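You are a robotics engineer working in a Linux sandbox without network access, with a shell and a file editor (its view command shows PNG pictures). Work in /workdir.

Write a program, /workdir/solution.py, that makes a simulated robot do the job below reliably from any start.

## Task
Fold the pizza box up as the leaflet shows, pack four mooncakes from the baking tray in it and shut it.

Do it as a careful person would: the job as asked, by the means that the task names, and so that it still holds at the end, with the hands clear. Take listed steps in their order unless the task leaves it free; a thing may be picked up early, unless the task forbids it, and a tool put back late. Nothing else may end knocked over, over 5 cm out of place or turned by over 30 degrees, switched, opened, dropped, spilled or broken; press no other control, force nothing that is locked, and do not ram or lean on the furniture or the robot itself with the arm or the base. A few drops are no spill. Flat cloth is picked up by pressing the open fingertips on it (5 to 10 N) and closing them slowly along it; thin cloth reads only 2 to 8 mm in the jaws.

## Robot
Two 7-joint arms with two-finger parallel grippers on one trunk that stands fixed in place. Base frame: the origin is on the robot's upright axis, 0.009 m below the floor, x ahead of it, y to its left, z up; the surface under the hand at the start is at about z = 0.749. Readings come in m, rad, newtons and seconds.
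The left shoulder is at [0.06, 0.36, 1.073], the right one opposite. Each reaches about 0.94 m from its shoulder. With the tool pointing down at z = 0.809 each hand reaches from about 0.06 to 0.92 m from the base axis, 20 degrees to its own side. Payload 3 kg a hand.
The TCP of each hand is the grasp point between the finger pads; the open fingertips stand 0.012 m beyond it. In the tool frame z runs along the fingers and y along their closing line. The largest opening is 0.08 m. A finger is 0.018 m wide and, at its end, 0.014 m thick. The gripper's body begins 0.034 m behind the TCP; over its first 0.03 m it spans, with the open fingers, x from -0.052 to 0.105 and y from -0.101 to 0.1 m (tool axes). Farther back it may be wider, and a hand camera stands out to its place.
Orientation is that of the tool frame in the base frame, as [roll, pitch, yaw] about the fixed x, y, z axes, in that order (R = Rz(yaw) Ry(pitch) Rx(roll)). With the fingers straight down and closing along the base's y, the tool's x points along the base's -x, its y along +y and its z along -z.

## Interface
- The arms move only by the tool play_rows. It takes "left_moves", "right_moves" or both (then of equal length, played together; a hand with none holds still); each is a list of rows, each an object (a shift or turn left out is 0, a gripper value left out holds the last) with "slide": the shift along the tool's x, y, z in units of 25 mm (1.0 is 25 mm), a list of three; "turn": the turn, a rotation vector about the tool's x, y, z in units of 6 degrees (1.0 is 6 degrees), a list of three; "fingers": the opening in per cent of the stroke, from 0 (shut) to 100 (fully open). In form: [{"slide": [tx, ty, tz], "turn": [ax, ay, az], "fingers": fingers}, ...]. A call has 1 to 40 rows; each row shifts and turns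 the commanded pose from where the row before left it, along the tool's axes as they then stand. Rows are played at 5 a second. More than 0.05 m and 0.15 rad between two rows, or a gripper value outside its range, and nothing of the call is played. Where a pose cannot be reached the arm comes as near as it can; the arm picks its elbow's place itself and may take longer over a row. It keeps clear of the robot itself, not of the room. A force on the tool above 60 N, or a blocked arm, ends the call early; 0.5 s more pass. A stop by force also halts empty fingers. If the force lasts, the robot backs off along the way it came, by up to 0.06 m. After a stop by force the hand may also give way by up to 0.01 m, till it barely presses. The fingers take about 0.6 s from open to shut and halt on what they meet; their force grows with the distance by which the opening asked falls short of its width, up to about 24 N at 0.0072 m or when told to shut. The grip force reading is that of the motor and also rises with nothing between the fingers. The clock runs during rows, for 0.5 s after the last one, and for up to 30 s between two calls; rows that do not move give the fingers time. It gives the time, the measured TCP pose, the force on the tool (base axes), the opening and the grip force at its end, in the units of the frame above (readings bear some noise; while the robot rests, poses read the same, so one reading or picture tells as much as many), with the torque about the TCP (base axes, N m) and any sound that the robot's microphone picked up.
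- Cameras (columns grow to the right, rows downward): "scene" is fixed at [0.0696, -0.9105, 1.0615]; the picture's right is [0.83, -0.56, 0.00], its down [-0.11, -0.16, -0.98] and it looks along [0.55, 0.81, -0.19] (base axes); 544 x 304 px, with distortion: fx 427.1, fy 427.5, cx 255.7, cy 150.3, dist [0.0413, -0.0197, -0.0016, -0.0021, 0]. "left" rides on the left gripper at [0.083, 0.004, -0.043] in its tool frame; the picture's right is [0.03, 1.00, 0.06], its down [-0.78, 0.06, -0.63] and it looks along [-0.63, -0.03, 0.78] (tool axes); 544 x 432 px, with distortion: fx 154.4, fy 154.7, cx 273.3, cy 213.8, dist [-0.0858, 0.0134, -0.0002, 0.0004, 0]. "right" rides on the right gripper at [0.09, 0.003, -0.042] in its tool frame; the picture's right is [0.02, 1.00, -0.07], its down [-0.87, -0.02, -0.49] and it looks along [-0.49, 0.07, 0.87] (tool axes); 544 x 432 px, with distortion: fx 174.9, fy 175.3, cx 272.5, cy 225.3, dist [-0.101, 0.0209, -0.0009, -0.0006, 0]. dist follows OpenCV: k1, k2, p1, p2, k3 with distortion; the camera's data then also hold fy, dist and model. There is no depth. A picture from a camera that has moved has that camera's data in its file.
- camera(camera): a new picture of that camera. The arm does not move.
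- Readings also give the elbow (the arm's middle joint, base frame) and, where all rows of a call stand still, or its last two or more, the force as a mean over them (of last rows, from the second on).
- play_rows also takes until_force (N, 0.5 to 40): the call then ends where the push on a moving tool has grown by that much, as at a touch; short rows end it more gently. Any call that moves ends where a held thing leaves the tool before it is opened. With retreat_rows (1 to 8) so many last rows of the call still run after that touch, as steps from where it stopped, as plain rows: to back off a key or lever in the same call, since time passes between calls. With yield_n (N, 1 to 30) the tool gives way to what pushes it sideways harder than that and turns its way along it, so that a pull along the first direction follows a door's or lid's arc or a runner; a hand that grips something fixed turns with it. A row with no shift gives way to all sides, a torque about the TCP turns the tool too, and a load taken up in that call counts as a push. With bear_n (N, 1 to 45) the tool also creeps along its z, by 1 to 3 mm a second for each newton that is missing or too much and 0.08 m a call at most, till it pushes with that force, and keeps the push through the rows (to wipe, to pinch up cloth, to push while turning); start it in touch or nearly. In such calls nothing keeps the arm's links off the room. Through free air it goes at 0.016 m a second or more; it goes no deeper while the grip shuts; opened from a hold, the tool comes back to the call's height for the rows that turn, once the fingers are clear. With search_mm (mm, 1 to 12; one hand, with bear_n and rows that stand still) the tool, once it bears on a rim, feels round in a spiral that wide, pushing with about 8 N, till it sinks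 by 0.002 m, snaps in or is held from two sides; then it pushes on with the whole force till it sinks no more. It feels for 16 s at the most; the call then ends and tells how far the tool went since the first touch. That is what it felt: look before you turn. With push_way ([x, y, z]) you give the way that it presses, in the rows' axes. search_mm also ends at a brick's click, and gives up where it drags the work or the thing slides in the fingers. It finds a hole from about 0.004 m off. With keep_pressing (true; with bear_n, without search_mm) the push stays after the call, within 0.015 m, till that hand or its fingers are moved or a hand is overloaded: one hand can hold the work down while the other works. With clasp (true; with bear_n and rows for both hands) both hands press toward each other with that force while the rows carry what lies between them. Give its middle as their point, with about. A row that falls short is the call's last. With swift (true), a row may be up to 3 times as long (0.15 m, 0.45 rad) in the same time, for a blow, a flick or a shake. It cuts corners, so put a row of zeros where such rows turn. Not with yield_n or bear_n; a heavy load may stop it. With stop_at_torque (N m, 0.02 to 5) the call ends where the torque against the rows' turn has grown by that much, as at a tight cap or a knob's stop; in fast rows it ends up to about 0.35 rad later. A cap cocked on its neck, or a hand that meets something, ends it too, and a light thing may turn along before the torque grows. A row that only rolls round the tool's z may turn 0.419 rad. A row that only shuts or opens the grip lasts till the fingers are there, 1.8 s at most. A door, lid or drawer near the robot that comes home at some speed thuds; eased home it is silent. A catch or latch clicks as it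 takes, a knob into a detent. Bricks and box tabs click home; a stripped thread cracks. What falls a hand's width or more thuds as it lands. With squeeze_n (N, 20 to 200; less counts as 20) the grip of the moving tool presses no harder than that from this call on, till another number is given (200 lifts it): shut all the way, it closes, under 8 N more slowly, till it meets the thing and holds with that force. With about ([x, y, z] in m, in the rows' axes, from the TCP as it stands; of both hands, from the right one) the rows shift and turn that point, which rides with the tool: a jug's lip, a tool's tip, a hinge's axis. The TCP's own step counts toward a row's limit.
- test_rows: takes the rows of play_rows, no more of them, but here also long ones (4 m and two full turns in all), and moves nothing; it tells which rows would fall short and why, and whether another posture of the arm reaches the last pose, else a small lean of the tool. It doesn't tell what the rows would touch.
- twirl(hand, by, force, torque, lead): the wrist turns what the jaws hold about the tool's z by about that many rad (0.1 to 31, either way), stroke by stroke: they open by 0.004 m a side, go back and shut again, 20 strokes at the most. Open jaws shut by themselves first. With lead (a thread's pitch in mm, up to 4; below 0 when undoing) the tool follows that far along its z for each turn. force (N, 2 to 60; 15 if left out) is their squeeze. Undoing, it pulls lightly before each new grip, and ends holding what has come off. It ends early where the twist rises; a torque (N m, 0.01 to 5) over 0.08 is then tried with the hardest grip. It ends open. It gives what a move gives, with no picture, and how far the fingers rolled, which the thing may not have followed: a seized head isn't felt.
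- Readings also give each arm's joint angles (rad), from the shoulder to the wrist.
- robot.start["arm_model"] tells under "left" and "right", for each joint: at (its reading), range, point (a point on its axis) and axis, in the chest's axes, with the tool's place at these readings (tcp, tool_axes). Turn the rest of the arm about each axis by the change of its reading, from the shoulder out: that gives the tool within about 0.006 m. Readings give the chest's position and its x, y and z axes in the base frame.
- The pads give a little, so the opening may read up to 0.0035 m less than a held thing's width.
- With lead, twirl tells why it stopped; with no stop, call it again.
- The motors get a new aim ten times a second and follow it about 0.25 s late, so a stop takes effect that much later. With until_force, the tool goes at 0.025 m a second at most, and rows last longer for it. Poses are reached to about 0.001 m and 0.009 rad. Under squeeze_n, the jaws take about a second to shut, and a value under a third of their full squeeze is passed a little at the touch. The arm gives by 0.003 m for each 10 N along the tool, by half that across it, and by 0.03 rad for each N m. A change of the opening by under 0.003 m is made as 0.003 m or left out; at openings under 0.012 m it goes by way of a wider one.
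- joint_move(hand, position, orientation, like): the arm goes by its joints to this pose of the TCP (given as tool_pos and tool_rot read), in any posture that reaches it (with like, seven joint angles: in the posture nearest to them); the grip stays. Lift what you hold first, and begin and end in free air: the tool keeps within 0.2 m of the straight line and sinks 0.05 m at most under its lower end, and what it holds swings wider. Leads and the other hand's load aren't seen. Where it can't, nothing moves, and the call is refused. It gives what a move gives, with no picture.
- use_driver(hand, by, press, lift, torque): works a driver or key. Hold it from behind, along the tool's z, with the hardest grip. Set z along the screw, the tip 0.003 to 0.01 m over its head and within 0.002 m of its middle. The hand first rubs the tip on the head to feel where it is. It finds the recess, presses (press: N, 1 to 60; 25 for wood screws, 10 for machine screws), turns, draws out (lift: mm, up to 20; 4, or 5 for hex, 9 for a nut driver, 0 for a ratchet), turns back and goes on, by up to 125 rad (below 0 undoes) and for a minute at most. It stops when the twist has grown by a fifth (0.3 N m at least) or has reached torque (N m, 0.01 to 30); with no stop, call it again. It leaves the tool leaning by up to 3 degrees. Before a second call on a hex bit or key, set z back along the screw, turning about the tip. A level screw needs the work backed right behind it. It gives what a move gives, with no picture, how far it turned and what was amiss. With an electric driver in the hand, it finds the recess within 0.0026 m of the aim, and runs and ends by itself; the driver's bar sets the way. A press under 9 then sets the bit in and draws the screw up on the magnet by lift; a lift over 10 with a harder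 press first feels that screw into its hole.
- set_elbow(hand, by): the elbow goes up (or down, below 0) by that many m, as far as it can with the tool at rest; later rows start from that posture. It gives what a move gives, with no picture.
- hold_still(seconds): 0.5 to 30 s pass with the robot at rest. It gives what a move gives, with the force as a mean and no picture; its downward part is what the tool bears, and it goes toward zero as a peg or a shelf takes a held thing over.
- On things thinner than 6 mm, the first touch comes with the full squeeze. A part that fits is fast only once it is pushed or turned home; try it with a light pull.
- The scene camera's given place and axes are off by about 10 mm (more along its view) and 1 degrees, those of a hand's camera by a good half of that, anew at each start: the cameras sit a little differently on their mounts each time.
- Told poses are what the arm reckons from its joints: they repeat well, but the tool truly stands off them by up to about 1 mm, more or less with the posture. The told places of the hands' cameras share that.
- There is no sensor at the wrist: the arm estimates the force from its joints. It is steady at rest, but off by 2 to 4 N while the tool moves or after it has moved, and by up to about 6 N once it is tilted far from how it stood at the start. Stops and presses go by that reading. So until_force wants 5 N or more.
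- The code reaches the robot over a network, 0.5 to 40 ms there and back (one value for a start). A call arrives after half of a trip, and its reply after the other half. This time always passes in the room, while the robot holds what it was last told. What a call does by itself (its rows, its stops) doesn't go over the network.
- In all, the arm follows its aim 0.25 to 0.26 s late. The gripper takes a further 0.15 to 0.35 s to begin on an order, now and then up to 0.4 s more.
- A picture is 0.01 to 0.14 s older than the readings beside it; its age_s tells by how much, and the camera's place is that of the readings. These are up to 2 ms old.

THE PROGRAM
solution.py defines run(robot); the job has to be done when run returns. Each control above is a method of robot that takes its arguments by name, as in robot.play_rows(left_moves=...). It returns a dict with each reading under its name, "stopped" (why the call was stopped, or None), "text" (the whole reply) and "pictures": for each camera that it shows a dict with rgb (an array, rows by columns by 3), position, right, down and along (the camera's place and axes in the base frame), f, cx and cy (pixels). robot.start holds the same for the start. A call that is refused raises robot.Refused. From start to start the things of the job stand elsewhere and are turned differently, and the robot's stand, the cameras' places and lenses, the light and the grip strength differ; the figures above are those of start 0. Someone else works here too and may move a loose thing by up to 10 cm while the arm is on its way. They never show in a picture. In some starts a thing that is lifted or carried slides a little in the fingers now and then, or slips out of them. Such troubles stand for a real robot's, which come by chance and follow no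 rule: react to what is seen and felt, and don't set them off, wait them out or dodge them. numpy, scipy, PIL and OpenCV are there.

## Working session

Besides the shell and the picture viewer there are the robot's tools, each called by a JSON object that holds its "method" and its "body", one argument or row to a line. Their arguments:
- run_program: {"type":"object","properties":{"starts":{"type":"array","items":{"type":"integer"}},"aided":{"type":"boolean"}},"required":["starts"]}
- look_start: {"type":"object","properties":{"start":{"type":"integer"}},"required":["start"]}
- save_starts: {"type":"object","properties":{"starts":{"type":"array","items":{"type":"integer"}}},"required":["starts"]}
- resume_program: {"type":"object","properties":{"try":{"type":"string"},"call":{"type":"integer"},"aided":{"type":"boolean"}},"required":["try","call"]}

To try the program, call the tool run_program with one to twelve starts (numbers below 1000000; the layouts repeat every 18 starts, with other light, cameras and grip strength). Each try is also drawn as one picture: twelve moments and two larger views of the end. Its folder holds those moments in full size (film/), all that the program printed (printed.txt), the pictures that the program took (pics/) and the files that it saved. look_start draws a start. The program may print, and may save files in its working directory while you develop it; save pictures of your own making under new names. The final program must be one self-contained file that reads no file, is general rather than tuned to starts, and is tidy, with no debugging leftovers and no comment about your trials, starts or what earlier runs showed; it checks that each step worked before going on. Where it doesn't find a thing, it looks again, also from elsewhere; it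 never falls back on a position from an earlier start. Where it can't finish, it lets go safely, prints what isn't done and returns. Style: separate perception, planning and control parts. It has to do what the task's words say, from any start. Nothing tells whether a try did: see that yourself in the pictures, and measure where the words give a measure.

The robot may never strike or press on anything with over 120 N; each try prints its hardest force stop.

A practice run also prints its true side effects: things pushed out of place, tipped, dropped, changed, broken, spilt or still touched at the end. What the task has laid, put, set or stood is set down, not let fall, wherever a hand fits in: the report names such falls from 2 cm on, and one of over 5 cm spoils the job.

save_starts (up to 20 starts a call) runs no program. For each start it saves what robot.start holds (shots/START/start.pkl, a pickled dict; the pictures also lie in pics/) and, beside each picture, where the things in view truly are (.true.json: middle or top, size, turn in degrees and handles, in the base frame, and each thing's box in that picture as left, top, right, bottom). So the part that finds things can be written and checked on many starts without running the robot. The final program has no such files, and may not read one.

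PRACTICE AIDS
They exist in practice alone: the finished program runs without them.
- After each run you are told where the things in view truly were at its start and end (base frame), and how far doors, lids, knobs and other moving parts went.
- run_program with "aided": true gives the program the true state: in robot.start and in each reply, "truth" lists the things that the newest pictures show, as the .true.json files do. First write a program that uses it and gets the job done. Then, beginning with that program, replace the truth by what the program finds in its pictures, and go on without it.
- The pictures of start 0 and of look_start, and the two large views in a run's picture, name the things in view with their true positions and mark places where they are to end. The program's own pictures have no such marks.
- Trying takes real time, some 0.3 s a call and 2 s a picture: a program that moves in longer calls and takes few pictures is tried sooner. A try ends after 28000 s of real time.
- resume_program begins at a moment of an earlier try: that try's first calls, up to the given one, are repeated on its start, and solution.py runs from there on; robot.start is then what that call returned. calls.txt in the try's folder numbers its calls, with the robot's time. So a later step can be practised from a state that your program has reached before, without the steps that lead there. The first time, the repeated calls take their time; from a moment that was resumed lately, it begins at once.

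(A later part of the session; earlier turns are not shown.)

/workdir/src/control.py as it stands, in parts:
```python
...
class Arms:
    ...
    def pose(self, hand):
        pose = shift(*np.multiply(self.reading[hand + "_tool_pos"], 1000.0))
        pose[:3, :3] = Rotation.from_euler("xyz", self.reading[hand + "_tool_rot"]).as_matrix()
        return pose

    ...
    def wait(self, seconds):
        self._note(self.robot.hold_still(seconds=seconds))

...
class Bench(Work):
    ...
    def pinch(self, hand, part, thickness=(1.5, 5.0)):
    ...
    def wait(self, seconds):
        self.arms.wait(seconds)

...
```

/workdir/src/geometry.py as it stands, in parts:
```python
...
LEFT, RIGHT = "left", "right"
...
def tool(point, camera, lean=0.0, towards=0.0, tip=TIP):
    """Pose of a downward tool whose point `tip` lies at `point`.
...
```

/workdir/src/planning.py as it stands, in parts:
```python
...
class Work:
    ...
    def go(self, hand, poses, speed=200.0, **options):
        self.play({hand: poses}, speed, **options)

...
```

```bash
cd /workdir && cat src/control.py src/job.py
```

```text
# ---------------------------------------------------------------------------
# Control
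# ---------------------------------------------------------------------------

ROWS_A_SECOND, ROWS_A_CALL = 5.0, 40


class Arms:
    """Plays paths of tool poses in the base frame and keeps the latest readings."""

    def __init__(self, robot, kinematics):
        self.robot = robot
        self.kinematics = kinematics
        self.reading = robot.start
        self.aim = {hand: self.pose(hand) for hand in HANDS}
        self.holding = dict.fromkeys(HANDS, False)
        self.clicks = 0

    def pose(self, hand):
        pose = shift(*np.multiply(self.reading[hand + "_tool_pos"], 1000.0))
        pose[:3, :3] = Rotation.from_euler("xyz", self.reading[hand + "_tool_rot"]).as_matrix()
        return pose

    def joints(self, hand):
        return np.array(self.reading[hand + "_joint angles"], float)

    def opening(self, hand):
        return 1000.0 * self.reading[hand + "_gripper_width"]

    def lag(self, hand):
        """How far the tool is held off its aim."""
        return self.pose(hand)[:3, 3] - self.aim[hand][:3, 3]

    def settle(self, hand):
        """Takes the pose of a free hand as its aim, if the two have come apart."""
        if np.linalg.norm(self.lag(hand)) > 2.2:
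            self.aim[hand] = self.pose(hand)

    def _note(self, reply):
        self.reading = reply
        self.clicks += reply["text"].count("click")

    def _rows(self, hand, poses):
        return [{"slide": (apply(inverse(a), b[:3, 3]) / 25.0).tolist(), "turn": (rotation_between(a, b) / 6.0).tolist()}
                for a, b in zip([self.aim[hand]] + poses, poses)]

    def move(self, paths, speed=200.0, spin=40.0, opening=None, **options):
        """Moves the hands along {hand: [poses]} at `speed` mm/s and `spin` degrees/s at most."""
        steps = cut_paths(self.aim, paths, speed / ROWS_A_SECOND, spin / ROWS_A_SECOND)
        while any(steps.values()):
            rows = {hand + "_moves": self._rows(hand, poses[:ROWS_A_CALL]) for hand, poses in steps.items()}
            if opening is not None:
                for moves in rows.values():
                    moves[0]["fingers"] = 100.0 * opening / FULL_OPENING
            self._note(self.robot.play_rows(**rows, **options))
            short = self.reading["stopped"] or ("out of reach" in self.reading["text"] and "out of reach")
            for hand, poses in steps.items():
                self.aim[hand] = self.pose(hand) if short else poses[:ROWS_A_CALL][-1]
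            brushed = short and re.search(r"row (\d+) \((\w+) hand\): the held thing left", short)
            if short and (not brushed or self.holding[brushed[2]] and self.opening(brushed[2]) < 1.5):
                raise Stopped("a move ended early (%s)" % short)
            steps = {hand: poses[int(brushed[1]) if brushed else ROWS_A_CALL:] for hand, poses in steps.items()}

    def grip(self, hand, opening, holding=False):
        self._note(self.robot.play_rows(**{hand + "_moves": [{"fingers": 100.0 * opening / FULL_OPENING}, {}, {}]}))
        self.holding[hand] = holding
        if self.reading["stopped"]:
            self.aim[hand] = self.pose(hand)

    def grip_softly(self, hand, gap):
        """Closes on something soft.

        The fingers move by whole millimetres and press on if they end wider than asked.  So their place between
        two readings is gauged first, from the way they round a half step, and a little more is asked than is meant.
        """
        width = self.opening(hand)
        for step, doubt in ((-4.5, 0.12), (4.5, 0.06)):
            self.grip(hand, width + step)
            width += step + np.copysign(0.5 - doubt, self.opening(hand) - width - step)
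        self.grip(hand, width - round(width - gap) + 0.33, holding=True)

    def wait(self, seconds):
        self._note(self.robot.hold_still(seconds=seconds))

    def feel_grip(self, hand):
        """The force between the fingers, as the mean of a few readings."""
        forces = []
        for _ in range(4):
            self.wait(0.5)
            forces.append(self.reading[hand + "_finger_force"])
        return np.mean(forces)

    def reach(self, hand, pose, opening=None, swivel=None):
        """Goes straight to a pose, rolling the wrist the way its range allows, and takes the planned posture."""
        arm, start = self.kinematics[hand], self.aim[hand]
        posture, _ = arm.solve(pose, swivel or SWIVEL[hand])
        roll = wrap(yaw_of(inverse(start) @ pose))
        needed = -arm.side * np.degrees(posture[6] - self.joints(hand)[6])
        roll += 360.0 * round((needed - roll) / 360.0)
        self.move({hand: [blend(start, pose @ turn("z", -roll), share) @ turn("z", share * roll)
                          for share in (1 / 3, 2 / 3, 1.0)]}, opening=opening)
        if np.abs(posture - self.joints(hand)).max() > 0.12:
            with contextlib.suppress(self.robot.Refused):
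                self._note(self.robot.joint_move(
                    hand=hand, position=(pose[:3, 3] / 1000.0).tolist(), like=posture.tolist(),
                    orientation=Rotation.from_matrix(pose[:3, :3]).as_euler("xyz").tolist()))

    def feel_down(self, hand, depth):
        """Lowers a hand until it touches, and gives the height of its tips there; None if it touches nothing."""
        try:
            self.move({hand: [shift(z=-depth) @ self.aim[hand]]}, 15.0, until_force=7.0)
        except Stopped:
            self.move({hand: [shift(z=-2.5) @ self.aim[hand]]}, 15.0)
            if self.lag(hand)[2] > 1.3:
                return apply(self.pose(hand), TIP)[2]
        return None


class Eyes:
    """Takes the hands' pictures and keeps what has been learnt about the cameras' mounts."""

    def __init__(self, arms, pictures):
        self.arms = arms
        self.mounts = {hand: inverse(arms.pose(hand)) @ camera_pose(pictures[hand]) for hand in HANDS}
        self.corrections = {hand: np.zeros(6) for hand in HANDS}

    def view(self, hand, picture=None):
        arms, other = self.arms, RIGHT if hand == LEFT else LEFT
        hiding = [shape for each in HANDS for shape in gripper_shapes(arms.pose(each), arms.opening(each))]
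        hiding += [middle + 1.15 * radius * BALL for middle, radius in zip(*arms.kinematics[other].balls(arms.joints(other)))]
        return View(picture or arms.robot.camera(camera=hand)["pictures"][hand], self.corrections[hand], hiding)

    def look_at(self, hand, target, bearing, slant, distance):
        self.arms.reach(hand, looking(self.mounts[hand], target, bearing, slant, distance), FULL_OPENING)
        return self.view(hand)


class Bench(Work):
    """Carries the steps out with the robot."""

    def __init__(self, arms, eyes, box):
        super().__init__(box, {hand: inverse(box.frame) @ arms.aim[hand] for hand in HANDS})
        self.arms, self.eyes = arms, eyes
        self.slip = {}
        self.level = dict.fromkeys(HANDS, 0.0)

    def _in_base(self, hand, pose):
        return self.box.frame @ shift(z=self.level[hand]) @ pose @ self.slip.get(hand, np.eye(4))

    def believe(self, box):
        """Takes a new measure of the box; a hand that holds it goes on holding it where it does."""
        self.box = box
        for hand, aim in self.arms.aim.items():
            if hand in self.slip:
                self.slip[hand] = self.slip[hand] @ inverse(self._in_base(hand, self.last[hand])) @ aim
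            else:
                self.last[hand] = inverse(self._in_base(hand, np.eye(4))) @ aim

    def play(self, paths, speed, spin=40.0, opening=None):
        self.arms.move({hand: [self._in_base(hand, pose) for pose in path] for hand, path in paths.items()},
                       speed, spin, opening)
        super().play(paths, speed, spin, opening)

    def reach(self, hand, pose, opening=None, swivel=None):
        self.arms.reach(hand, self._in_base(hand, pose), opening, swivel)
        super().reach(hand, pose, opening)

    def carry(self, route):
        paths = {hand: [frame @ inverse(self.box.frame) @ self.arms.aim[hand] for frame in route] for hand in HANDS}
        self.arms.move(paths, 60.0, 15.0)
        self.box = Box(route[-1], self.box.angles)

    def grip(self, hand, opening):
        self.arms.grip(hand, opening)
        self.last[hand] = self.last[hand] @ self.slip.pop(hand, np.eye(4))
        super().grip(hand, opening)

    def pinch(self, hand, part, thickness=(1.5, 5.0)):
        self.arms.grip(hand, 0.0, holding=True)
        self.slip.setdefault(hand, np.eye(4))
        self.opening[hand] = self.arms.opening(hand)
        if not thickness[0] < self.opening[hand] < thickness[1]:
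            self.grip(hand, 44.0)
            self.go(hand, [self.last[hand] @ shift(z=-70)], 60)
            raise Missed("the fingers missed the " + part)

    def wait(self, seconds):
        self.arms.wait(seconds)

    def feel_table(self, hand):
        height = self.arms.feel_down(hand, 12.0)
        level = 0.0 if height is None else max(height - self.box.frame[2, 3], -1.5)
        self.go(hand, [self.last[hand]], 30)
        self.require(level < 2.4, "the fingers came down on the blank")
        self.level[hand] = level

    def clicks(self):
        return self.arms.clicks

    def look(self, hands, spread=()):
        views = [self.eyes.view(hand) for hand in hands]
        for hand in hands:
            self.arms.settle(hand)
        play = 1.0 if self.slip else 3.0
        narrow = {"x": play, "y": play, "yaw": play / 2, **dict(spread)}
        box, _, share = fit_outline(views, self.box, narrow)
        if share < 0.6:
            for hand in hands:
                self.by(hand, (0, 0, 60))
                views.append(self.eyes.view(hand))
                self.by(hand, (0, 0, -60))
            wide = {name: 3.0 * size for name, size in narrow.items()}
            if not self.slip:
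                wide.update(x=50.0, y=50.0, yaw=12.0)
            box, _, share = fit_outline(views, search_box(views, self.box, wide), narrow)
        self.require(share > 0.45, "the box does not look as it should")
        self.believe(box)
        return views

    def require(self, condition, problem):
        if not condition:
            raise Failed(problem)


class Packer:
    """Takes the cakes into the box with the left hand."""

    def __init__(self, work, scene, crust):
        self.work, self.scene, self.crust = work, scene, crust
        self.arms, self.eyes = work.arms, work.eyes
        self.table = work.box.frame[2, 3]
        self.size = ()
        self.gap = None

    def _in_box(self, point, margin=0.0):
        return np.abs(apply(inverse(self.work.box.frame), point)[:2]).max() < HALF_WIDTH - margin

    def _foot(self, middle):
        point = np.array([*middle, self.table])
        in_tray = np.all(np.abs(apply(inverse(self.scene.tray), point)[:2]) < TRAY_HALF)
        return point + (0.0, 0.0, TRAY_FLOOR * in_tray + CARD * self._in_box(point))

    def _spot(self, views, around):
        """Rough places of the cakes that the first view shows near a point."""
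        return [self._foot(middle) for middle, score in search_cakes(views[:1], self.table, self.crust)
                if score > 0.37 and np.linalg.norm(middle - around[:2]) < 180.0]

    def _see(self, views, around, spread=()):
        """The cakes outside the box that the views show near a point, or None."""
        feet = [foot for foot in self._spot(views, around) if not self._in_box(foot, -15.0)]
        spread = {**{(axis, number): 5.0 for axis in "xy" for number in range(len(feet))}, **dict(spread)}
        return fit_outline(views, Cakes(feet, *self.size), spread)[0] if feet else None

    def packed(self):
        """Places, in the box's frame, of the cakes that lie in it."""
        feet = self._spot(look_inside(self.work), self.work.box.frame[:3, 3])
        return [apply(inverse(self.work.box.frame), foot)[:2] for foot in feet if self._in_box(foot, 12.0)]

    def find(self):
        """Looks for cakes outside the box: on the tray first, then on the way from it to the box."""
        tray, box = self.scene.tray[:3, 3], apply(self.work.box.frame, (-120, 0, 0))
        for share, bearing in ((0.0, 180), (0.5, 150), (1.0, 110), (0.0, 120)):
            target = tray + share * (box - tray)
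            views = [self.eyes.look_at(LEFT, target, bearing, 10, 230)]
            cakes = self._see(views, target)
            if cakes and not self.size:
                views += [self.eyes.look_at(LEFT, cakes.feet.mean(axis=0), *sight) for sight in ((200, 30, 170), (110, 20, 160))]
                cakes = self._see(views, target, {"radius": 2.0, "height": 2.0})
                self.size, self.gap = (cakes.radius, cakes.height), 2 * cakes.radius - 1.0
            if cakes:
                return cakes
        raise Failed("no further cake was found")

    def approach(self, cakes):
        """Comes over a cake and makes sure that it lies under the fingers; gives the pose that grips it."""
        for _ in range(5):
            pose = choose_grip(self.arms.kinematics[LEFT], self.scene, cakes)
            self.arms.reach(LEFT, shift(z=75) @ pose, 2 * cakes.radius + 11.0)
            self.arms.move({LEFT: [shift(z=36) @ pose]})
            cakes = self._see([self.eyes.view(LEFT)], pose[:3, 3])
            for foot in cakes.feet if cakes else ():
                off = (foot - pose[:3, 3])[:2]
                if np.linalg.norm(off) < 5.0:
                    return shift(*off) @ pose
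            self.arms.move({LEFT: [shift(z=100) @ pose]})
            cakes = self.find()
        raise Failed("no cake lay where it had been seen")

    def take(self, pose):
        """Grips a cake no harder than needed: the gap is narrowed from try to try until the fingers feel it."""
        arms = self.arms
        arms.move({LEFT: [shift(z=20) @ pose, pose]}, 60.0)
        for gap in self.gap - np.arange(5):
            arms.grip_softly(LEFT, gap)
            force = arms.feel_grip(LEFT)
            if force > 1.5:
                self.gap = gap + (force > 4.0)
                return True
            arms.grip(LEFT, self.gap + 12.0)
        return False

    def put(self, slot):
        """Carries the cake low over the table into a slot, as long as the fingers feel it."""
        work, arms = self.work, self.arms
        hold = cake_hold(slot, 0.0)
        outside = shift(-140.0 - slot[0]) @ hold
        arms.move({LEFT: [shift(z=36) @ arms.aim[LEFT]]}, 80.0)
        work.reach(LEFT, shift(z=48) @ outside)
        work.go(LEFT, [shift(z=70) @ outside, shift(z=70) @ hold], 150)
        if arms.feel_grip(LEFT) > 0.5:
            work.go(LEFT, [cake_hold(slot, CARD + CAKE_GRIP)], 60)

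    def let_go(self):
        arms = self.arms
        arms.grip(LEFT, self.gap + 9.0)
        arms.move({LEFT: [shift(z=self.table + 100.0 - arms.aim[LEFT][2, 3]) @ arms.aim[LEFT]]}, 100.0)

    def pack(self):
        for _ in range(2 * len(SLOTS) + 1):
            packed = self.packed()
            if len(packed) == len(SLOTS):
                return
            if self.take(self.approach(self.find())):
                self.put(max(SLOTS, key=lambda slot: min([np.linalg.norm(place - slot) for place in packed] + [54.0])))
            self.let_go()
        raise Failed("not all cakes have come into the box")
# ---------------------------------------------------------------------------
# The job
# ---------------------------------------------------------------------------

ROUGH_TABLE = 740.0
PARKED = {LEFT: tool((490, 330, 1030), 180), RIGHT: tool((490, -560, 1030), 180)}


class Job:
    def __init__(self, robot):
        self.kinematics = {hand: Kinematics(robot.start, hand) for hand in HANDS}
        self.arms = Arms(robot, self.kinematics)
        self.eyes = Eyes(self.arms, robot.start["pictures"])
        self.table = self.scene = self.crust = self.work = None

    def stages(self):
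        walls = [(raise_front,), (lock_front,)]
        sides = [(crease_sides,), (raise_sides,), (fold_front_ears,)]
        closing = [(raise_lid,), (visit_slots,), (shut_lid,)]
        return [
            ("find the things", self.survey),
            ("lay the blank ready", lambda: self.lay_out(sides + walls)),
            ("crease the sides", lambda: self.persist(crease_sides)),
            ("raise the sides", lambda: self.persist(raise_sides)),
            ("fold the front ears in", lambda: fold_front_ears(self.work)),
            ("raise the front wall", lambda: self.perform(walls, 1)),
            ("lock the inner wall", lambda: lock_front(self.work)),
            ("fold the back ears in", lambda: self.perform([(fold_back_ear, FAR), (fold_back_ear, NEAR)])),
            ("crease the back wall and the far wing", lambda: self.perform([(crease_back,)])),
            ("crease the near wing", lambda: self.perform([(crease_near_wing,)])),
            ("crease the flap", lambda: self.perform([(crease_flap,), (lay_lid_down,)])),
            ("square the wings", lambda: self.perform([(square_wing, FAR), (square_wing, NEAR)])),
            ("raise the back wall", lambda: self.perform(closing, 1)),
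            ("pack the cakes", self.pack),
            ("shut the lid", lambda: shut_lid(self.work)),
            ("check", self.check),
        ]

    def find_blank(self):
        """Rough frame of the blank, from where the hands are or else from other places."""
        views = [self.eyes.view(hand) for hand in HANDS]
        for y in (-250.0, -450.0, -50.0):
            frame, score = search_blank(views, ROUGH_TABLE)
            if score > 0.45:
                return frame
            self.arms.reach(LEFT, PARKED[LEFT])
            views.append(self.eyes.look_at(RIGHT, (540.0, y, ROUGH_TABLE), 180, 18, 360))
        raise Failed("the blank was not found")

    def survey(self):
        """Finds the table, the blank, the leaflet and the tray, and how the cameras sit on the hands."""
        arms, eyes, frame = self.arms, self.eyes, self.find_blank()
        arms.reach(LEFT, PARKED[LEFT])
        x, y, _ = apply(frame, (-40, 0, 0))
        arms.reach(RIGHT, tool((np.clip(530.0, x - 50, x + 50), y, ROUGH_TABLE + 45), 190), 0.0)
        top = arms.feel_down(RIGHT, 65.0)
        if top is None:
            raise Failed("nothing was felt where the blank should be")
        self.table = top - CARD
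        arms.move({RIGHT: [shift(z=100) @ arms.aim[RIGHT]]})
        y = frame[1, 3]
        views = [eyes.look_at(RIGHT, (535.0, y - 70, self.table), *sight)
                 for sight in ((350, 5, 270), (270, 15, 330), (130, 15, 290), (180, 18, 350))]
        views.append(eyes.look_at(RIGHT, (800.0, -100.0, self.table + 100), 180, 55, 350))
        arms.reach(RIGHT, PARKED[RIGHT])
        views += [eyes.view(RIGHT), eyes.look_at(LEFT, (560.0, y + 370, self.table), 180, 20, 330),
                  eyes.look_at(LEFT, (760.0, 0.0, self.table + 100), 165, 55, 380)]
        views += [eyes.look_at(LEFT, (510.0, max(y - 20, -200.0), self.table), *sight)
                  for sight in ((20, 10, 260), (90, 25, 330), (170, 20, 330))]
        box, _, share = fit_outline(views, Box(search_blank(views, self.table)[0]), {"x": 20.0, "y": 20.0, "yaw": 5.0},
                                    list(eyes.corrections.values()))
        if share < 0.8:
            raise Failed("the blank does not look the same from all sides")
        leaflet, score = search_leaflet(views, self.table)
        if score < 0.45:
            raise Failed("the leaflet was not found")
        edges = [search_table_edge(views, self.table, 0.0, PLAN[..., 0] < box.frame[0, 3]),
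                 search_table_edge(views, self.table, 90.0, PLAN[..., 1] < box.frame[1, 3] - 350.0)]
        if edges[0][1] < 0.3:
            raise Failed("the table's edge was not found")
        cakes = search_batch(views, self.table)
        above = eyes.look_at(LEFT, (*np.median(cakes, axis=0), self.table), 180, 10, 280)
        tray, score = search_tray([above], self.table, cakes)
        if score < 0.3:
            raise Failed("the baking tray was not found")
        self.scene = Scene([edge for edge, score in edges if score > 0.3], leaflet, tray)
        self.crust = measure_crust(above, self.table, cakes)
        self.work = Bench(arms, eyes, box)

    def lay_out(self, steps):
        """Slides the flat blank to where there is room for the first steps."""
        work = self.work
        goal = choose_place(self.kinematics, self.scene, work, steps, held=False)
        for _ in range(4):
            if np.all(np.abs(place_of(work.box.frame) - place_of(goal)) < (7.0, 12.0, 2.5)):
                return
            slide_blank(work, *plan_slide(self.kinematics, self.scene, work.box, goal))

    def perform(self, steps, count=None):
        """Takes the held box to where the steps have room, and does the first `count` of them."""
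        work = self.work
        goal = choose_place(self.kinematics, self.scene, work, steps, held=True)
        if not np.allclose(work.box.frame, goal, atol=0.01):
            work.carry([shift(z=4) @ blend(work.box.frame, goal, share) for share in (0.0,) + QUARTERS] + [goal])
        for step in steps[:count]:
            self.persist(*step)

    def persist(self, step, *arguments):
        """Does a step, and begins it anew if the fingers miss their hold."""
        for _ in range(2):
            with contextlib.suppress(Missed):
                return step(self.work, *arguments)
        return step(self.work, *arguments)

    def pack(self):
        self.work.grip(LEFT, 30.0)
        self.work.by(LEFT, (0, 0, 110))
        Packer(self.work, self.scene, self.crust).pack()

    def check(self):
        work = self.work
        work.by(RIGHT, (150, 0, 60))
        work.by(LEFT, (-20, 0, 50))
        work.reach(LEFT, tool((-60, -60, 150), 210), FULL_OPENING)
        work.look([LEFT], {"back": 3.0, "lid": 6.0})
        work.require(work.box.angles["back"] + work.box.angles["lid"] > 173.0, "the lid does not stay shut")

    def let_go(self):
        """Sets down what the hands hold, opens them and lifts them clear."""
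        arms = self.arms
        for hand in (RIGHT, LEFT):
            with contextlib.suppress(Failed):
                if arms.holding[hand]:
                    arms.feel_down(hand, 60.0)
                arms.grip(hand, min(arms.opening(hand) + 20.0, FULL_OPENING))
                arms.move({hand: [shift(z=40) @ arms.aim[hand] @ shift(z=-60)]}, 60.0)


def run(robot):
    job = Job(robot)
    stages = job.stages()
    for number, (_, stage) in enumerate(stages):
        try:
            stage()
        except (Failed, robot.Refused) as problem:
            job.let_go()
            print("Stopped: %s.  Not done: %s." % (problem, "; ".join(name for name, _ in stages[number:])))
            return
```

```bash
cd /workdir && cat src/planning.py; cat mk.py; cat lk
```

```text
# ---------------------------------------------------------------------------
# Planning: the arms, and where on the table a step has room
# ---------------------------------------------------------------------------

FOREARM = ((290, 0, 57), (230, 0, 55), (180, 50, 42), (140, 78, 30), (110, 84, 30), (80, 88, 32),
           (50, 92, 34), (0, 80, 52), (0, 35, 52), (0, 0, 50))
HAND = np.array([(0, 0, -245, 48), (0, 0, -210, 48), (0, 0, -175, 48), (0, 0, -135, 46), (60, 0, -125, 28),
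                 (-35, 0, -60, 22), (-35, 0, -85, 22), (55, 0, -65, 15), (88, 0, -50, 20)]
                + [(0, y, z, radius) for y in (-78, -39, 0, 39, 78) for z, radius in ((-57, 24), (-90, 27))], float)
BALL = np.array([(cos(a) * cos(b), sin(a) * cos(b), sin(b)) for a in range(0, 360, 40) for b in (-65, -22, 22, 65)])
SWIVEL = {LEFT: 20.0, RIGHT: 35.0}
ELBOW_RANGE = (0.7, 2.95)
FULL_OPENING = 80.0


def dot(a, b):
    return (a * b).sum(axis=-1)


class Kinematics:
    """One arm's joints, from the model that the robot tells.  Takes single postures or many at once."""

    def __init__(self, start, hand):
        model = start["arm_model"][hand]
        chest = shift(*np.multiply(start["chest position"], 1000.0))
        chest[:3, :3] = np.transpose(start["chest axes"])
        self.side = 1.0 if hand == LEFT else -1.0
        self.home = np.array(model["at"])
        self.limits = np.array(model["range"])
        self.limits[3] = ELBOW_RANGE
        self.points = apply(chest, np.multiply(model["point"], 1000.0))
        self.axes = np.array(model["axis"]) @ chest[:3, :3].T
        self.tool = chest @ shift(*np.multiply(model["tcp"], 1000.0))
        self.tool[:3, :3] = chest[:3, :3] @ np.transpose(model["tool_axes"])
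        self.twists = np.zeros((7, 4, 4))
        self.twists[:, :3, :3] = np.cross(np.eye(3), self.axes[:, None])
        self.twists[:, :3, 3] = np.cross(self.points, self.axes)

    def forward(self, joints):
        """Tool pose, and a point on and the direction of each joint's axis."""
        pose, points, axes = np.eye(4), [], []
        for k, twist in enumerate(self.twists):
            angle = (joints[..., k] - self.home[k])[..., None, None]
            pose = pose @ (np.eye(4) + np.sin(angle) * twist + (1 - np.cos(angle)) * (twist @ twist))
            points.append(pose[..., :3, :3] @ self.points[k] + pose[..., :3, 3])
            axes.append(pose[..., :3, :3] @ self.axes[k])
        return pose @ self.tool, np.array(points), np.array(axes)

    def swivel(self, points):
        """Angle by which the elbow is swung outward about the line from shoulder to wrist."""
        line = points[4] - points[0]
        line /= np.linalg.norm(line, axis=-1, keepdims=True)
        outward = np.cross((0.0, 0.0, 1.0), line)
        elbow = points[3] - points[0]
        return np.degrees(np.arctan2(self.side * dot(elbow, outward), dot(elbow, np.cross(line, outward))))

    def _guess(self, pose, swivel):
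        reach = pose[..., :3, 3] - 207.0 * pose[..., :3, 2] - self.points[0]
        bearing = np.degrees(np.arctan2(reach[..., 1], reach[..., 0]))
        roll = wrap(self.side * (yaw_of(pose) - bearing) - 135.0) - 45.0
        return np.radians(np.stack(np.broadcast_arrays(
            -self.side * bearing - swivel, 10.0 + 0.7 * swivel, swivel, 115.0, -0.5 * swivel, 50.0, roll), axis=-1))

    def solve(self, pose, swivel=None, seed=None):
        """Joint angles for a tool pose, and by how many mm they miss it.

        Without a swivel the joints move as little as they can from `seed`.
        """
        joints = self._guess(pose, swivel) if seed is None else np.array(seed, float)
        step = np.zeros(7)
        for _ in range(4 if swivel is None else 17):
            joints += step / np.maximum(1.0, 2.0 * np.abs(step).max(axis=-1, keepdims=True))
            now, points, axes = self.forward(joints)
            twist = Rotation.from_matrix(pose[..., :3, :3] @ np.swapaxes(now[..., :3, :3], -1, -2)).as_rotvec()
            miss = [(pose - now)[..., :3, 3] / 1000.0, twist]
            columns = [np.cross(axes, now[..., :3, 3] - points) / 1000.0, axes]
            if swivel is not None:
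                side = self.side * np.cross(points[3] - points[0], points[4] - points[0])
                side *= (np.linalg.norm(points[4] - points[0], axis=-1) / dot(side, side))[..., None]
                swing = dot(np.cross(axes, points[3] - points), side)[..., None]
                swing[3:] = 0.0
                miss.append(0.3 * np.radians(swivel - self.swivel(points))[..., None])
                columns.append(0.3 * swing)
            miss, slopes = np.concatenate(miss, axis=-1), np.moveaxis(np.concatenate(columns, axis=-1), 0, -2)
            step = np.linalg.solve(slopes @ np.swapaxes(slopes, -1, -2) + 1e-5 * np.eye(7),
                                   slopes @ miss[..., None])[..., 0]
        if seed is None:
            middle = self.limits[6].mean()
            joints[..., 6] = middle + np.radians(wrap(np.degrees(joints[..., 6] - middle)))
        return joints, 1000.0 * np.abs(miss).max(axis=-1)

    def margin(self, joints):
        """Least distance of a joint from its ends."""
        return np.degrees(np.minimum(joints - self.limits[:, 0], self.limits[:, 1] - joints).min(axis=-1))

    def balls(self, joints):
        """Middles and radii of balls that fill the arm and its hand."""
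        pose, points, axes = self.forward(joints)
        shoulder, upper, elbow, wrist = points[[0, 2, 3, 4]]
        along, inward = -self.side * axes[4], -self.side * axes[5]
        arm = [(shoulder + share * (upper - shoulder), 60.0) for share in (0.4, 0.6, 0.8)]
        arm += [(elbow + offset * axes[3], 56.0) for offset in (-58.0, 0.0, 58.0)]
        arm += [(wrist - back * along + offset * inward, radius) for back, offset, radius in FOREARM]
        middles, radii = zip(*arm)
        return (np.concatenate([np.stack(middles, axis=-2), apply(pose, HAND[:, :3])], axis=-2),
                np.r_[radii, HAND[:, 3]])


def gripper_shapes(pose, opening):
    """Convex parts of a gripper: its fingers and its body."""
    parts = [[(x, side * (opening / 2 + y), z) for z, half, thick in ((14, 11, 16), (-5, 12, 17), (-34, 14, 32))
              for x in (-half, half) for y in (-2, thick)] for side in (1, -1)]
    parts += [[(x, y + dy, z) for x in (-32, 32) for dy in (0, 51) for z in (-33, -60)] for y in range(-102, 102, 51)]
    return [apply(pose, part) for part in parts]


def looking(mount, target, bearing, slant, distance):
    """Tool pose that shows `target` to the camera at `mount`, from `bearing` and `slant` off the vertical."""
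    sight = mount[:3, 2] - 0.15 * mount[:3, 1]
    lean = slant - np.degrees(np.arctan2(-sight[0], sight[2]))
    return tool(target, bearing, lean, bearing, tip=mount[:3, 3] + distance * sight / np.linalg.norm(sight))


class Scene:
    """What stands round the box: the table's edges, the leaflet and the baking tray."""

    def __init__(self, edges, leaflet, tray):
        self.edges, self.leaflet, self.tray = edges, leaflet, tray

    def clearance(self, points):
        """Distance of points from the leaflet and from the tray with its cakes; below 0 inside them."""
        sheet = LEAFLET_HEIGHT / cos(LEAFLET_LEAN) / 2
        distances = []
        for pose, half in ((self.leaflet @ turn("y", LEAFLET_LEAN) @ shift(100, 0, sheet), (100, LEAFLET_HALF, sheet)),
                           (self.leaflet @ shift(100), (100, LEAFLET_HALF, 0.0)),
                           (self.tray @ shift(z=-100), (TRAY_HALF[0] + 5, TRAY_HALF[1] + 5, 100 + CAKE_TOP))):
            beyond = np.abs(apply(inverse(pose), points)) - half
            distances.append(np.linalg.norm(beyond.clip(0), axis=-1) + beyond.max(axis=-1).clip(None, 0))
        return np.min(distances, axis=0)

    def inland(self, points):
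        """Distance of points from the table's edges; below 0 where they overhang."""
        return np.min([apply(inverse(edge), points)[..., 0] for edge in self.edges], axis=0)


class Work:
    """The words in which the steps are written.  Poses are given in the box's frame."""

    def __init__(self, box, last=(), opening=()):
        self.box = box
        self.last = dict(last)
        self.opening = {LEFT: FULL_OPENING, RIGHT: FULL_OPENING, **dict(opening)}

    def play(self, paths, speed, spin=40.0, opening=None):
        """Moves the hands along {hand: [poses]}."""
        for hand, path in paths.items():
            self.last[hand] = path[-1]
            if opening is not None:
                self.opening[hand] = opening

    def go(self, hand, poses, speed=200.0, **options):
        self.play({hand: poses}, speed, **options)

    def together(self, left, right, speed):
        self.play({LEFT: left, RIGHT: right}, speed)

    def by(self, hand, step, speed=200.0):
        self.go(hand, [shift(*step) @ self.last[hand]], speed)

    def reach(self, hand, pose, opening=None, swivel=None):
        """Goes through free air, rolling the wrist and swinging the elbow as needed."""
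        Work.play(self, {hand: [pose]}, 0.0, opening=opening)

    def carry(self, route):
        """Takes the box, with both hands as they stand to it, through a row of frames."""

    def grip(self, hand, opening):
        self.opening[hand] = opening

    def pinch(self, hand, part, thickness=(1.5, 5.0)):
        """Shuts the fingers on a part of the box and makes sure that they hold it."""
        self.opening[hand] = thickness[1]

    def wait(self, seconds):
        """Gives a crease the time to set."""

    def feel_table(self, hand):
        """Learns how high the table is under a hand that hovers just over it."""

    def clicks(self):
        """How many clicks have been heard."""
        return 2

    def expect(self, angles):
        self.box = Box(self.box.frame, {**self.box.angles, **angles})

    def look(self, hands, spread=()):
        """Measures the box's place, and whatever else `spread` names; gives the views."""

    def require(self, condition, problem):
        """Ends the step unless the condition holds."""


class Rehearsal(Work):
    """Goes through steps in thought for many places of the box at once and notes how tight they get."""

    ROOM = {"joints": 16.0, "arms": 35.0, "trunk": 40.0, "things": 25.0, "box": 15.0, "edge": 40.0}

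    def __init__(self, kinematics, scene, frames, box, last=(), opening=()):
        super().__init__(box, (), opening)
        self.kinematics, self.scene, self.frames = kinematics, scene, frames
        self.joints, self.balls = {}, {}
        self.room, self.lack = dict.fromkeys(self.ROOM, np.inf), 0.0
        for hand, pose in dict(last).items():
            self.reach(hand, pose)

    def _note(self, kind, room):
        self.room[kind] = np.minimum(self.room[kind], room.reshape(len(self.frames), -1).min(axis=1))

    def _settle(self, weight):
        for kind, wanted in self.ROOM.items():
            self.lack = self.lack + weight * np.clip(1.0 - self.room[kind] / wanted, 0.0, None) ** 2
            self.room[kind] = np.inf

    def _stand(self, hand, pose, swivel=None):
        arm = self.kinematics[hand]
        self.joints[hand], miss = arm.solve(self.frames @ pose, swivel, None if swivel else self.joints[hand])
        middles, radii = self.balls[hand] = arm.balls(self.joints[hand])
        tips = apply(self.frames @ pose, [(0.0, side * (self.opening[hand] / 2 + 7), 3.0) for side in (1, -1)])
        self._note("joints", arm.margin(self.joints[hand]) - miss)
        self._note("trunk", np.linalg.norm(middles[:, 3:, :2], axis=2) - radii[3:] - 70.0)
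        self._note("things", self.scene.clearance(middles) - radii)
        self._note("things", self.scene.clearance(tips) - 12.0)

    def _compare_arms(self):
        if len(self.balls) == 2:
            (a, radii_a), (b, radii_b) = self.balls.values()
            squares = dot(a, a)[:, :, None] + dot(b, b)[:, None] - 2 * a @ np.swapaxes(b, 1, 2)
            self._note("arms", np.sqrt(np.abs(squares)) - radii_a[:, None] - radii_b)

    def play(self, paths, speed, spin=40.0, opening=None):
        steps = cut_paths(self.last, paths, 60.0, 25.0)
        super().play(paths, speed, opening=opening)
        for poses in zip(*steps.values()):
            for hand, pose in zip(steps, poses):
                self._stand(hand, pose)
            self._compare_arms()

    def reach(self, hand, pose, opening=None, swivel=None):
        super().reach(hand, pose, opening)
        self._stand(hand, pose, swivel or SWIVEL[hand])
        self._compare_arms()

    def expect(self, angles):
        super().expect(angles)
        outline = apply(self.frames, Box(np.eye(4), self.box.angles).carry(*Box.marks[:2])[::5])
        self._note("box", self.scene.clearance(outline))
        self._note("edge", self.scene.inland(apply(self.frames, np.r_[outline_of("floor", 0), [(LID_END, -30, 0)]])))

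    def carry(self, route):
        self._settle(1.0)
        for self.frames in route:
            for hand, pose in self.last.items():
                self._stand(hand, pose)
            self._compare_arms()
            self.expect({})
            self._settle(0.35)

    def cost(self, step, *arguments):
        """How badly a step lacks room; 0 where it has plenty, 1 or more where something would touch."""
        self.lack = 0.0
        self.expect({})
        step(self, *arguments)
        self._settle(1.0)
        return self.lack


def frames_at(places, z):
    return np.array([flat_pose(x, y, z, yaw) for x, y, yaw in places])


def place_of(frame):
    return np.array([frame[0, 3], frame[1, 3], wrap(yaw_of(frame) + 90.0) - 90.0])


def places_round(middle, steps, counts):
    spans = [step * np.arange(-count, count + 1) for step, count in zip(steps, counts)]
    return middle + np.stack(np.meshgrid(*spans), axis=-1).reshape(-1, 3)


def choose_place(kinematics, scene, work, steps, held):
    """The frame, near the present one if possible, in which the box leaves most room for the steps."""
    here, z = place_of(work.box.frame), work.box.frame[2, 3]

    def best(places):
        travel = np.linalg.norm((places - here) * (1.0, 1.0, 3.0), axis=1)
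        cost = 0.1 * (travel > 0) + 0.0004 * travel + (travel / 900.0) ** 2
        if held:
            route = [frames_at(here + share * (places - here), z) for share in (0.35, 0.7, 1.0)]
            trial = Rehearsal(kinematics, scene, route[0], work.box, work.last, work.opening)
            cost += trial.cost(Rehearsal.carry, route)
        else:
            trial = Rehearsal(kinematics, scene, frames_at(places, z), work.box)
        return places[(cost + sum(trial.cost(*step) for step in steps)).argmin()]

    rough = best(places_round(here if held else (530.0, -150.0, -90.0), (24.0, 44.0, 8.0), (4, 4, 4)))
    return frames_at([best(places_round(rough, (7.0, 12.0, 2.5), (3, 3, 3)))], z)[0]


def cut_paths(start, paths, length, angle):
    """Cuts {hand: [poses]} into steps no longer than `length` and `angle`, equally many for each hand."""
    steps = {hand: [] for hand in paths}
    last = start
    for k in range(max(len(path) for path in paths.values())):
        goal = {hand: path[min(k, len(path) - 1)] for hand, path in paths.items()}
        count = 1 + int(max(max(np.linalg.norm(goal[hand][:3, 3] - last[hand][:3, 3]) / length,
                                np.linalg.norm(rotation_between(last[hand], goal[hand])) / angle) for hand in paths))
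        for hand in paths:
            steps[hand] += [blend(last[hand], goal[hand], (i + 1) / count) for i in range(count)]
        last = goal
    return steps
#!/usr/bin/env python3
"""mk.py [final | upto [rundir stage]] -> solution.py"""
import sys,glob,base64,pickle,os
src='\n\n'.join(open(f'src/{p}.py').read() for p in ['geometry','model','perception','planning','steps','control','job'])
if sys.argv[1:2]!=['final']:
    st=''
    if len(sys.argv)>2:
        b=open(f'runs/{sys.argv[2]}/mark_{sys.argv[3]}.pkl','rb').read(); st=base64.b64encode(b).decode(); print('resume',sys.argv[2],pickle.loads(b)['n'])
    src+='\n\n'+open('src/dev.py').read()+f'\nSTATE={st!r}\nUPTO={sys.argv[1] if len(sys.argv)>1 else 99}\n'+(open('tmp/extra.py').read() if os.path.exists('tmp/extra.py') else '')
open('solution.py','w').write(src); compile(src,'s','exec')
#!/bin/bash
/workdir/lg $1 ${2:-6} ${3:-7} 230 | sed 's/[LR]BE-\?[0-9]* \?//g; s/\(BW\|LID\|LW\|RW\|FL\)-\?[0-9]* \?//g; s/\(LS\|RS\|LFE\|RFE\|FW\)\(88\|89\|90\|91\) //g' | cut -c1-${4:-130}
```

```bash
cd /workdir && ls runs | tail -15; ./lk 090_start30 | head -60; cat src/dev.py
```

```text
086_start31
087_start30
088_start30
089_start30
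090_start26
090_start30
090_start31
090_start32
090_start33
090_start38
090_start42
090_start45
090_start46
090_start47
091_start30
== 6 lock the inner wall 128 [ 513.3 -282.1 -102.8]
129 l -214,11,80 e -0.4,0.5,0.2 F -1,1,1 w44 #-0,-0,2 RS75 LFE86 RFE78 FW42 WT5 IW10
130 LOOK 0.76 #-1,-1,2 FW=44(42)±1 WT=5(5)±4 IW=8(10)±3 RS=75(75)±1
131 l -204,10,40 e -0.1,0.3,0.7 F -2,1,2 w44 #0,-1,2 RS75 LFE86 RFE78 FW42 WT5 IW10
132 l -116,10,73 e -0.2,-0.4,0.0 F -4,1,2 w44 #0,-1,2 t1 RS74 RFE87 FW82 WT7 IW11
133 l -76,10,63 e -0.6,0.4,2.0 F -3,-1,5 w43.1/0.1 #0,-1,1 y1 RS81 RFE103 WT54 IW24
134 l -74,10,27 e 1.3,0.3,3.4 F 0,-1,5 w44 #1,-0,1 y1 RS87 RFE93 WT65 IW70
135 l -74,10,25 e 1.3,0.1,2.4 F -0,-3,6 w28 #0,-1,1 RS87 WT66 IW80
136 l -80,10,15 e 1.7,-0.1,1.6 F 3,1,3 w28 #0,-1,1 WT72 IW90
137 l -83,10,13 e -0.8,-0.5,0.2 F -2,1,1 w9.2/27.2 #0,-1,1 y1 WT70 IW110
138 l -81,10,14 e 0.5,0.1,0.7 F 2,1,4 w17 #0,-1,1 WT66 IW105
139 l -83,10,13 e -1.0,0.0,-0.3 F -2,0,2 w10.0/2.8 #0,-1,1 WT67 IW112
140 l -83,11,7 e 0.9,1.3,10.6 F -6,-5,18 w10.7/5.2 #0,-1,1 WT69 IW109
141 l -82,11,7 e 1.2,1.1,11.1 F 2,1,2 w15 #0,-1,1 y1 WT66 IW108
142 l -81,11,7 e 2.8,1.3,16.6 F -3,-8,29 w15 #0,-1,1 y1 WT70 IW104
143 l -81,12,7 e 2.3,1.4,16.6 F -4,-8,29 w13.0/26.7 #0,-1,1 WT70 IW104
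144 wait #0,-1,1 WT70 IW107
145 l -83,12,7 e 0.7,2.1,17.0 F 2,2,1 w17 #0,-1,1 WT68 IW107
146 l -83,10,12 e 0.1,-0.2,-1.4 F 2,2,-1 w17 #-1,-1,1 WT67 IW106
147 l -83,10,12 e -0.3,0.0,-1.0 F -3,-0,1 w9.2/27.4 #0,0,2 WT67 IW113
148 l -82,11,14 e -0.1,0.5,-0.8 F -2,0,-2 w9.1/26.8 #1,1,3 t1 WT63 IW116
149 l -82,11,14 e -0.1,0.5,-0.7 F -2,-0,-1 w9.1/26.8 #1,1,3 t1 WT63 IW117
150 l -80,10,15 e 1.8,0.1,0.8 F 2,1,2 w16 #0,0,2 WT59 IW110
151 l -82,10,14 e -0.2,-0.0,-0.0 F -2,-1,2 w10.2/2.7 #1,1,1 WT60 IW117
152 l -82,12,7 e 1.6,1.6,10.8 F -4,-6,19 w10.7/3.5 #1,1,1 WT65 IW113
153 l -81,12,8 e 2.0,2.4,11.4 F 2,-1,3 w16 #0,0,1 WT63 IW110
154 l -80,12,7 e 3.3,2.4,16.4 F -3,-7,28 w15 #0,0,1 WT71 IW102
155 l -81,12,7 e 2.8,2.4,16.4 F -4,-8,29 w14 #0,0,1 WT71 IW102
156 wait #0,0,1 WT71 IW103
157 l -80,13,8 e 3.4,3.1,17.2 F 2,-1,3 w16 #0,0,1 WT65 IW105
159 l -83,10,12 e -0.4,0.1,-1.6 F 2,1,-2 w16 #-2,-0,2 t1 WT65 IW108
160 l -83,10,13 e -0.4,0.3,-0.2 F -1,-1,1 w9.1/27.3 #-1,0,3 t1 WT65 IW115
161 l -83,10,15 e -0.8,0.2,0.2 F -4,-1,-1 w9.1/27.2 #0,0,4 t1 WT62 IW117
162 l -83,10,15 e -0.7,0.3,0.4 F -3,-1,-1 w9.1/27.3 #0,0,4 t1 WT62 IW118
163 l -81,10,15 e 0.7,0.5,0.5 F 1,0,1 w16 #-2,-0,3 t1 WT60 IW110
164 l -83,11,15 e -0.9,0.5,0.2 F -3,-1,1 w10.1/3.4 #-1,0,3 t1 WT60 IW118
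165 l -83,12,7 e 0.9,1.5,10.9 F -6,-6,17 w10.7/4.6 #0,0,1 WT66 IW112
166 l -83,11,8 e 0.4,1.3,12.0 F 2,1,2 w15 #-2,-0,1 WT64 IW109
167 l -81,12,7 e 2.1,1.9,16.4 F -4,-8,30 w16 #-1,0,1 WT71 IW101
168 l -82,12,7 e 1.4,2.4,16.5 F -5,-6,31 w13.8/27.2 #-1,0,1 WT71 IW103
169 wait #-1,0,1 WT70 IW107
170 l -83,12,8 e 0.2,2.3,17.3 F 3,1,2 w16 #-2,-0,1 WT65 IW108
171 l -82,10,13 e 0.5,0.4,-0.3 F 2,1,-0 w17 #-2,-0,2 t1 WT65 IW107
172 l -83,10,13 e -0.3,0.0,-0.3 F -2,0,2 w9.1/26.8 #0,-1,2 WT64 IW116
173 l -82,11,15 e -0.3,0.7,0.3 F -4,-2,-0 w9.0/26.5 #1,1,3 t1 WT62 IW118
174 l -82,11,15 e -0.4,0.9,0.4 F -4,-2,0 w9.1/27.0 #1,1,3 t1 WT61 IW118
175 l -81,11,16 e 1.0,0.6,1.3 F 1,1,2 w17 #-2,-0,2 t1 WT59 IW110
176 l -83,10,15 e -0.6,0.3,0.6 F -3,-0,2 w9.3/3.4 #0,-1,2 WT60 IW119
177 l -83,12,7 e 0.7,2.1,10.8 F -5,-3,20 w9.8/5.3 #0,0,1 WT66 IW113
178 l -82,12,7 e 1.7,2.2,10.6 F -6,-4,19 w15 #0,0,1 WT69 IW106
179 l -81,12,7 e 1.9,2.3,16.5 F -10,-9,30 w15 #0,0,1 WT69 IW106
180 l -81,13,7 e 2.0,2.5,16.5 F -10,-10,30 w11.4/26.4 #0,0,1 WT69 IW107
181 wait #0,0,1 WT69 IW109
182 l -81,13,7 e 2.0,3.0,16.5 F -7,-6,27 w16 #0,0,1 WT69 IW109
183 l -82,10,13 e 0.6,0.1,-0.5 F 1,2,-2 w16 #-2,-0,2 t1 WT65 IW107
184 l -83,10,13 e 0.1,-0.1,-0.5 F -4,0,1 w9.1/26.8 #0,-1,2 t1 WT65 IW115
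185 l -82,11,15 e -0.2,0.6,0.4 F -4,-2,-1 w9.1/27.0 #1,1,3 t1 WT62 IW118
186 l -82,11,15 e -0.2,0.7,0.3 F -5,-2,-0 w9.1/27.1 #1,1,3 t1 WT62 IW118
187 l -82,10,14 e 0.3,-0.1,-0.3 F 2,1,2 w16 #-1,-1,2 t1 WT60 IW110
188 l -83,10,14 e -0.6,0.2,-0.7 F -3,-0,2 w9.9/2.9 #0,-1,2 t1 WT61 IW117
import pickle, base64, time
np.set_printoptions(precision=1,suppress=True,linewidth=200)
NAMES={'left side':'LS','right side':'RS','left front ear':'LFE','right front ear':'RFE','front wall':'FW','wall top':'WT','inner wall':'IW','left back ear':'LBE','right back ear':'RBE','back wall':'BW','lid':'LID','left lid wing':'LW','right lid wing':'RW','lid flap':'FL'}
MINE=dict(zip(['far side','near side','far front ear','near front ear','front','top','inner','far back ear','near back ear','back','lid','far wing','near wing','flap'],NAMES))
LOG=[]
def log(*a): LOG.append(' '.join(map(str,a))); open('log.txt','a').write(LOG[-1]+'\n')
class Spy:
    def __init__(s,robot,n0=0):
        s._r=robot; s.cakes=[]; s.n=n0; s.T={}; s.live=set(); s.k=0; s.start=robot.start; s.Refused=robot.Refused; s.last=robot.start; s._u(robot.start); s.job=None
    def _u(s,r):
        if 'truth' in r:
            s.live=set(); s.cakes=[t for t in r['truth'] if t['name']=='mooncake']
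            for t in r['truth']:
                k=t['name'].replace('pizza box ',''); s.T[k]=t; s.live.add(k)
    def __getattr__(s,name):
        f=getattr(s._r,name)
        def g(**kw):
            s.n+=1; r=f(**kw); s._u(r)
            if name=='camera':
                w=s.job and s.job.work
                pickle.dump({**r,'state':{k:v for k,v in s.last.items() if k not in('pictures','truth')},'n':s.n,'box':w and (w.box.frame,w.box.angles),'mounts':s.job.eyes.corrections},open('P%03d.pkl'%s.n,'wb'))
            elif 'left_tool_pos' in r: s.last=r
            return r
        return g
def ang(s):
    T=s.T; w=s.job.work
    if 'pizza box' not in T or not w: return ''
    b=T['pizza box']; d=apply(inverse(w.box.frame),np.array(b['centre'])*1000)
    hide='LS RS LFE RFE FW WT IW'.split() if w.box.angles['top']>80 else []
    return '#%.0f,%.0f,%.0f y%.0f t%s '%(*d,wrap(b['yaw']+90-yaw_of(w.box.frame)),b['tilt'])+' '.join(f"{v}{'' if k in s.live else '~'}{T[k]['now']:.0f}" for k,v in NAMES.items() if k in T and abs(T[k]['now'])>1.5 and v not in hide)
def show(a,h):
    s=a.robot; B=s.job.work.box.frame if s.job.work else np.eye(4); R=B[:3,:3].T; f=lambda v,n=0:','.join(f'{x:.{n}f}' for x in v)
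    ex=[l[:150] for l in a.reading['text'].split('\n') if l and not l.startswith(('time','left_','right_','chest','left joints','right joints'))]
    log(s.n,h[0],f(apply(inverse(B)@a.pose(h),TIP)),'e',f(R@a.lag(h),1),'F',f(R@a.reading[h+'_ft_force']),'w%.1f/%.1f'%(a.opening(h),a.reading[h+'_finger_force']) if 0.7<a.reading[h+'_finger_force'] and a.opening(h)>5 else 'w%.0f'%a.opening(h),ang(s),*ex)
def wrapm(cls,name,after):
    o=getattr(cls,name)
    def g(s,*a,**k):
        try: return o(s,*a,**k)
        finally: after(s,*a,**k)
    setattr(cls,name,g)
wrapm(Arms,'move',lambda s,p,*a,**k:[show(s,h) for h in p])
wrapm(Arms,'grip',lambda s,h,*a,**k:show(s,h))
wrapm(Arms,'wait',lambda s,t:t>0.6 and log(s.robot.n,'wait',ang(s.robot)))
_fit=fit_outline
def fit_outline(*a,**k):
    global FIT
    FIT=_fit(*a,**k); return FIT
def looked(w,hands,spread=(),*a,**k):
    s=w.arms.robot; log(s.n,'LOOK %.2f'%FIT[2],ang(s).split(' t')[0],*['%s=%.0f(%s)±%.0f'%(NAMES[MINE[k]],FIT[0].angles[k],'%.0f'%s.T[MINE[k]]['now'] if MINE[k] in s.live else '?',FIT[1][k]) for k in spread if k in MINE])
wrapm(Bench,'look',looked)
_see=Packer._see
def see(p,views,*a):
    c=_see(p,views,*a); s=p.arms.robot; T=np.array([t['centre'] for t in s.cakes]).reshape(-1,3)*1000
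    log(s.n,'CAKES',c and '%.2f D%.1f h%.1f'%(FIT[2],2*c.radius,c.height),s.cakes[:1] and s.cakes[0]['size'],len(T),'scores',*['%.2f'%x[1] for x in search_cakes(views[:1],p.table,p.crust,5)],'err',*['%.1f'%np.linalg.norm((T-f)[:,:2],axis=1).min() for f in (c.feet if c and len(T) else ())])
    return c
Packer._see=see
_packed=Packer.packed
def packed(p):
    r=_packed(p); log('PACKED',*r); return r
Packer.packed=packed
def run(robot):
    st=pickle.loads(base64.b64decode(STATE)) if STATE else None
    spy=Spy(robot,st['n'] if st else 0)
    if st:
        job=Job.__new__(Job); spy.job=job; job.work=None; spy.T={**st['T'],**spy.T}; spy.start=spy.last=st['reading']
        job.kinematics={h:Kinematics(st['start'],h) for h in HANDS}; job.arms=Arms(spy,job.kinematics); job.arms.aim=st['aim']
        job.eyes=Eyes.__new__(Eyes); job.eyes.arms=job.arms; job.eyes.__dict__.update(st['eyes']); job.table=st['table']; job.crust=st.get('crust',0.56); job.scene=Scene(*st['scene'])
        job.work=Bench(job.arms,job.eyes,Box(*st['box'])); job.work.__dict__.update(st['work']); start=st['start']
    else:
        job=Job(spy); spy.job=job; start={k:v for k,v in robot.start.items() if k in('arm_model','chest position','chest axes')}
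    t0=time.time()
    for i,(name,stage) in enumerate(job.stages()):
        if st and i<st['i']: continue
        if i>UPTO: break
        w=job.work
        if w:
            pickle.dump(dict(i=i,n=spy.n,T=spy.T,start=start,reading={k:v for k,v in job.arms.reading.items() if k not in('pictures','truth')},aim=job.arms.aim,eyes={k:v for k,v in job.eyes.__dict__.items() if k!='arms'},table=job.table,crust=job.crust,scene=(job.scene.edges,job.scene.leaflet,job.scene.tray),box=(w.box.frame,w.box.angles),work={k:v for k,v in w.__dict__.items() if k not in('arms','eyes','box')}),open('mark_%d.pkl'%i,'wb'))
        log('==',i,name,spy.n,place_of(w.box.frame) if w else '')
        try: stage()
        except (Failed,robot.Refused) as e:
            log('FAILED',e); print('FAILED',i,name,e); print('\n'.join(LOG[-4:-1]))
            for c in ('left','right','scene'): spy.camera(camera=c)
            return
    print('done',LOG[-1])
```

```bash
cd /workdir && cat > tmp/extra.py <<'EOF'
def lock_front(work):
    a=work.arms; a.wait(0.5); a.aim[LEFT]=a.pose(LEFT)
    def astride(x, z, lean=0.0): return tool((x, 10, z), -90, lean, 180)
    work.go(LEFT,[astride(-79,14)],15)
    for z in (6,0,-6): work.go(LEFT,[astride(-79,z)],15)
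    work.wait(3.0)
    work.go(LEFT,[astride(-79,13),astride(-82,13)],15)
    work.pinch(LEFT, "front wall", (7.0, 26.0))
    for _ in range(2):
        work.go(LEFT, [astride(-82, 14 + 0.3 * max(lean, 0), lean) for lean in (0, 5, 9, 0, -4, 0)], 20, spin=8.0)
        work.pinch(LEFT, "front wall", (7.0, 26.0))
EOF
./mk.py 6 090_start30 6; grep -n "WALL\|TAB\|SKIN\|CARD" src/model.py | head -20
```

```text
resume 090_start30 128
6:CARD = 3.0
7:SKIN = CARD / 2
8:HALF_LENGTH, HALF_WIDTH, WALL = 86.6, 81.6, 48.0
9:EAR_ROOT, WALL_TOP = 83.2, 6.9
10:LID_ROOT = HALF_LENGTH + WALL
23:    inner = -LID_ROOT - WALL_TOP
50:CREASES = {name: (flat_pose(*point, SKIN, bearing), inverse(flat_pose(*point, SKIN, bearing)))
78:    through = np.array([0.0, 0.0, CARD])
104:        return [apply(pose, np.r_[outline_of(name, 0.0), outline_of(name, CARD)]) for name, pose in self.poses().items()]
```

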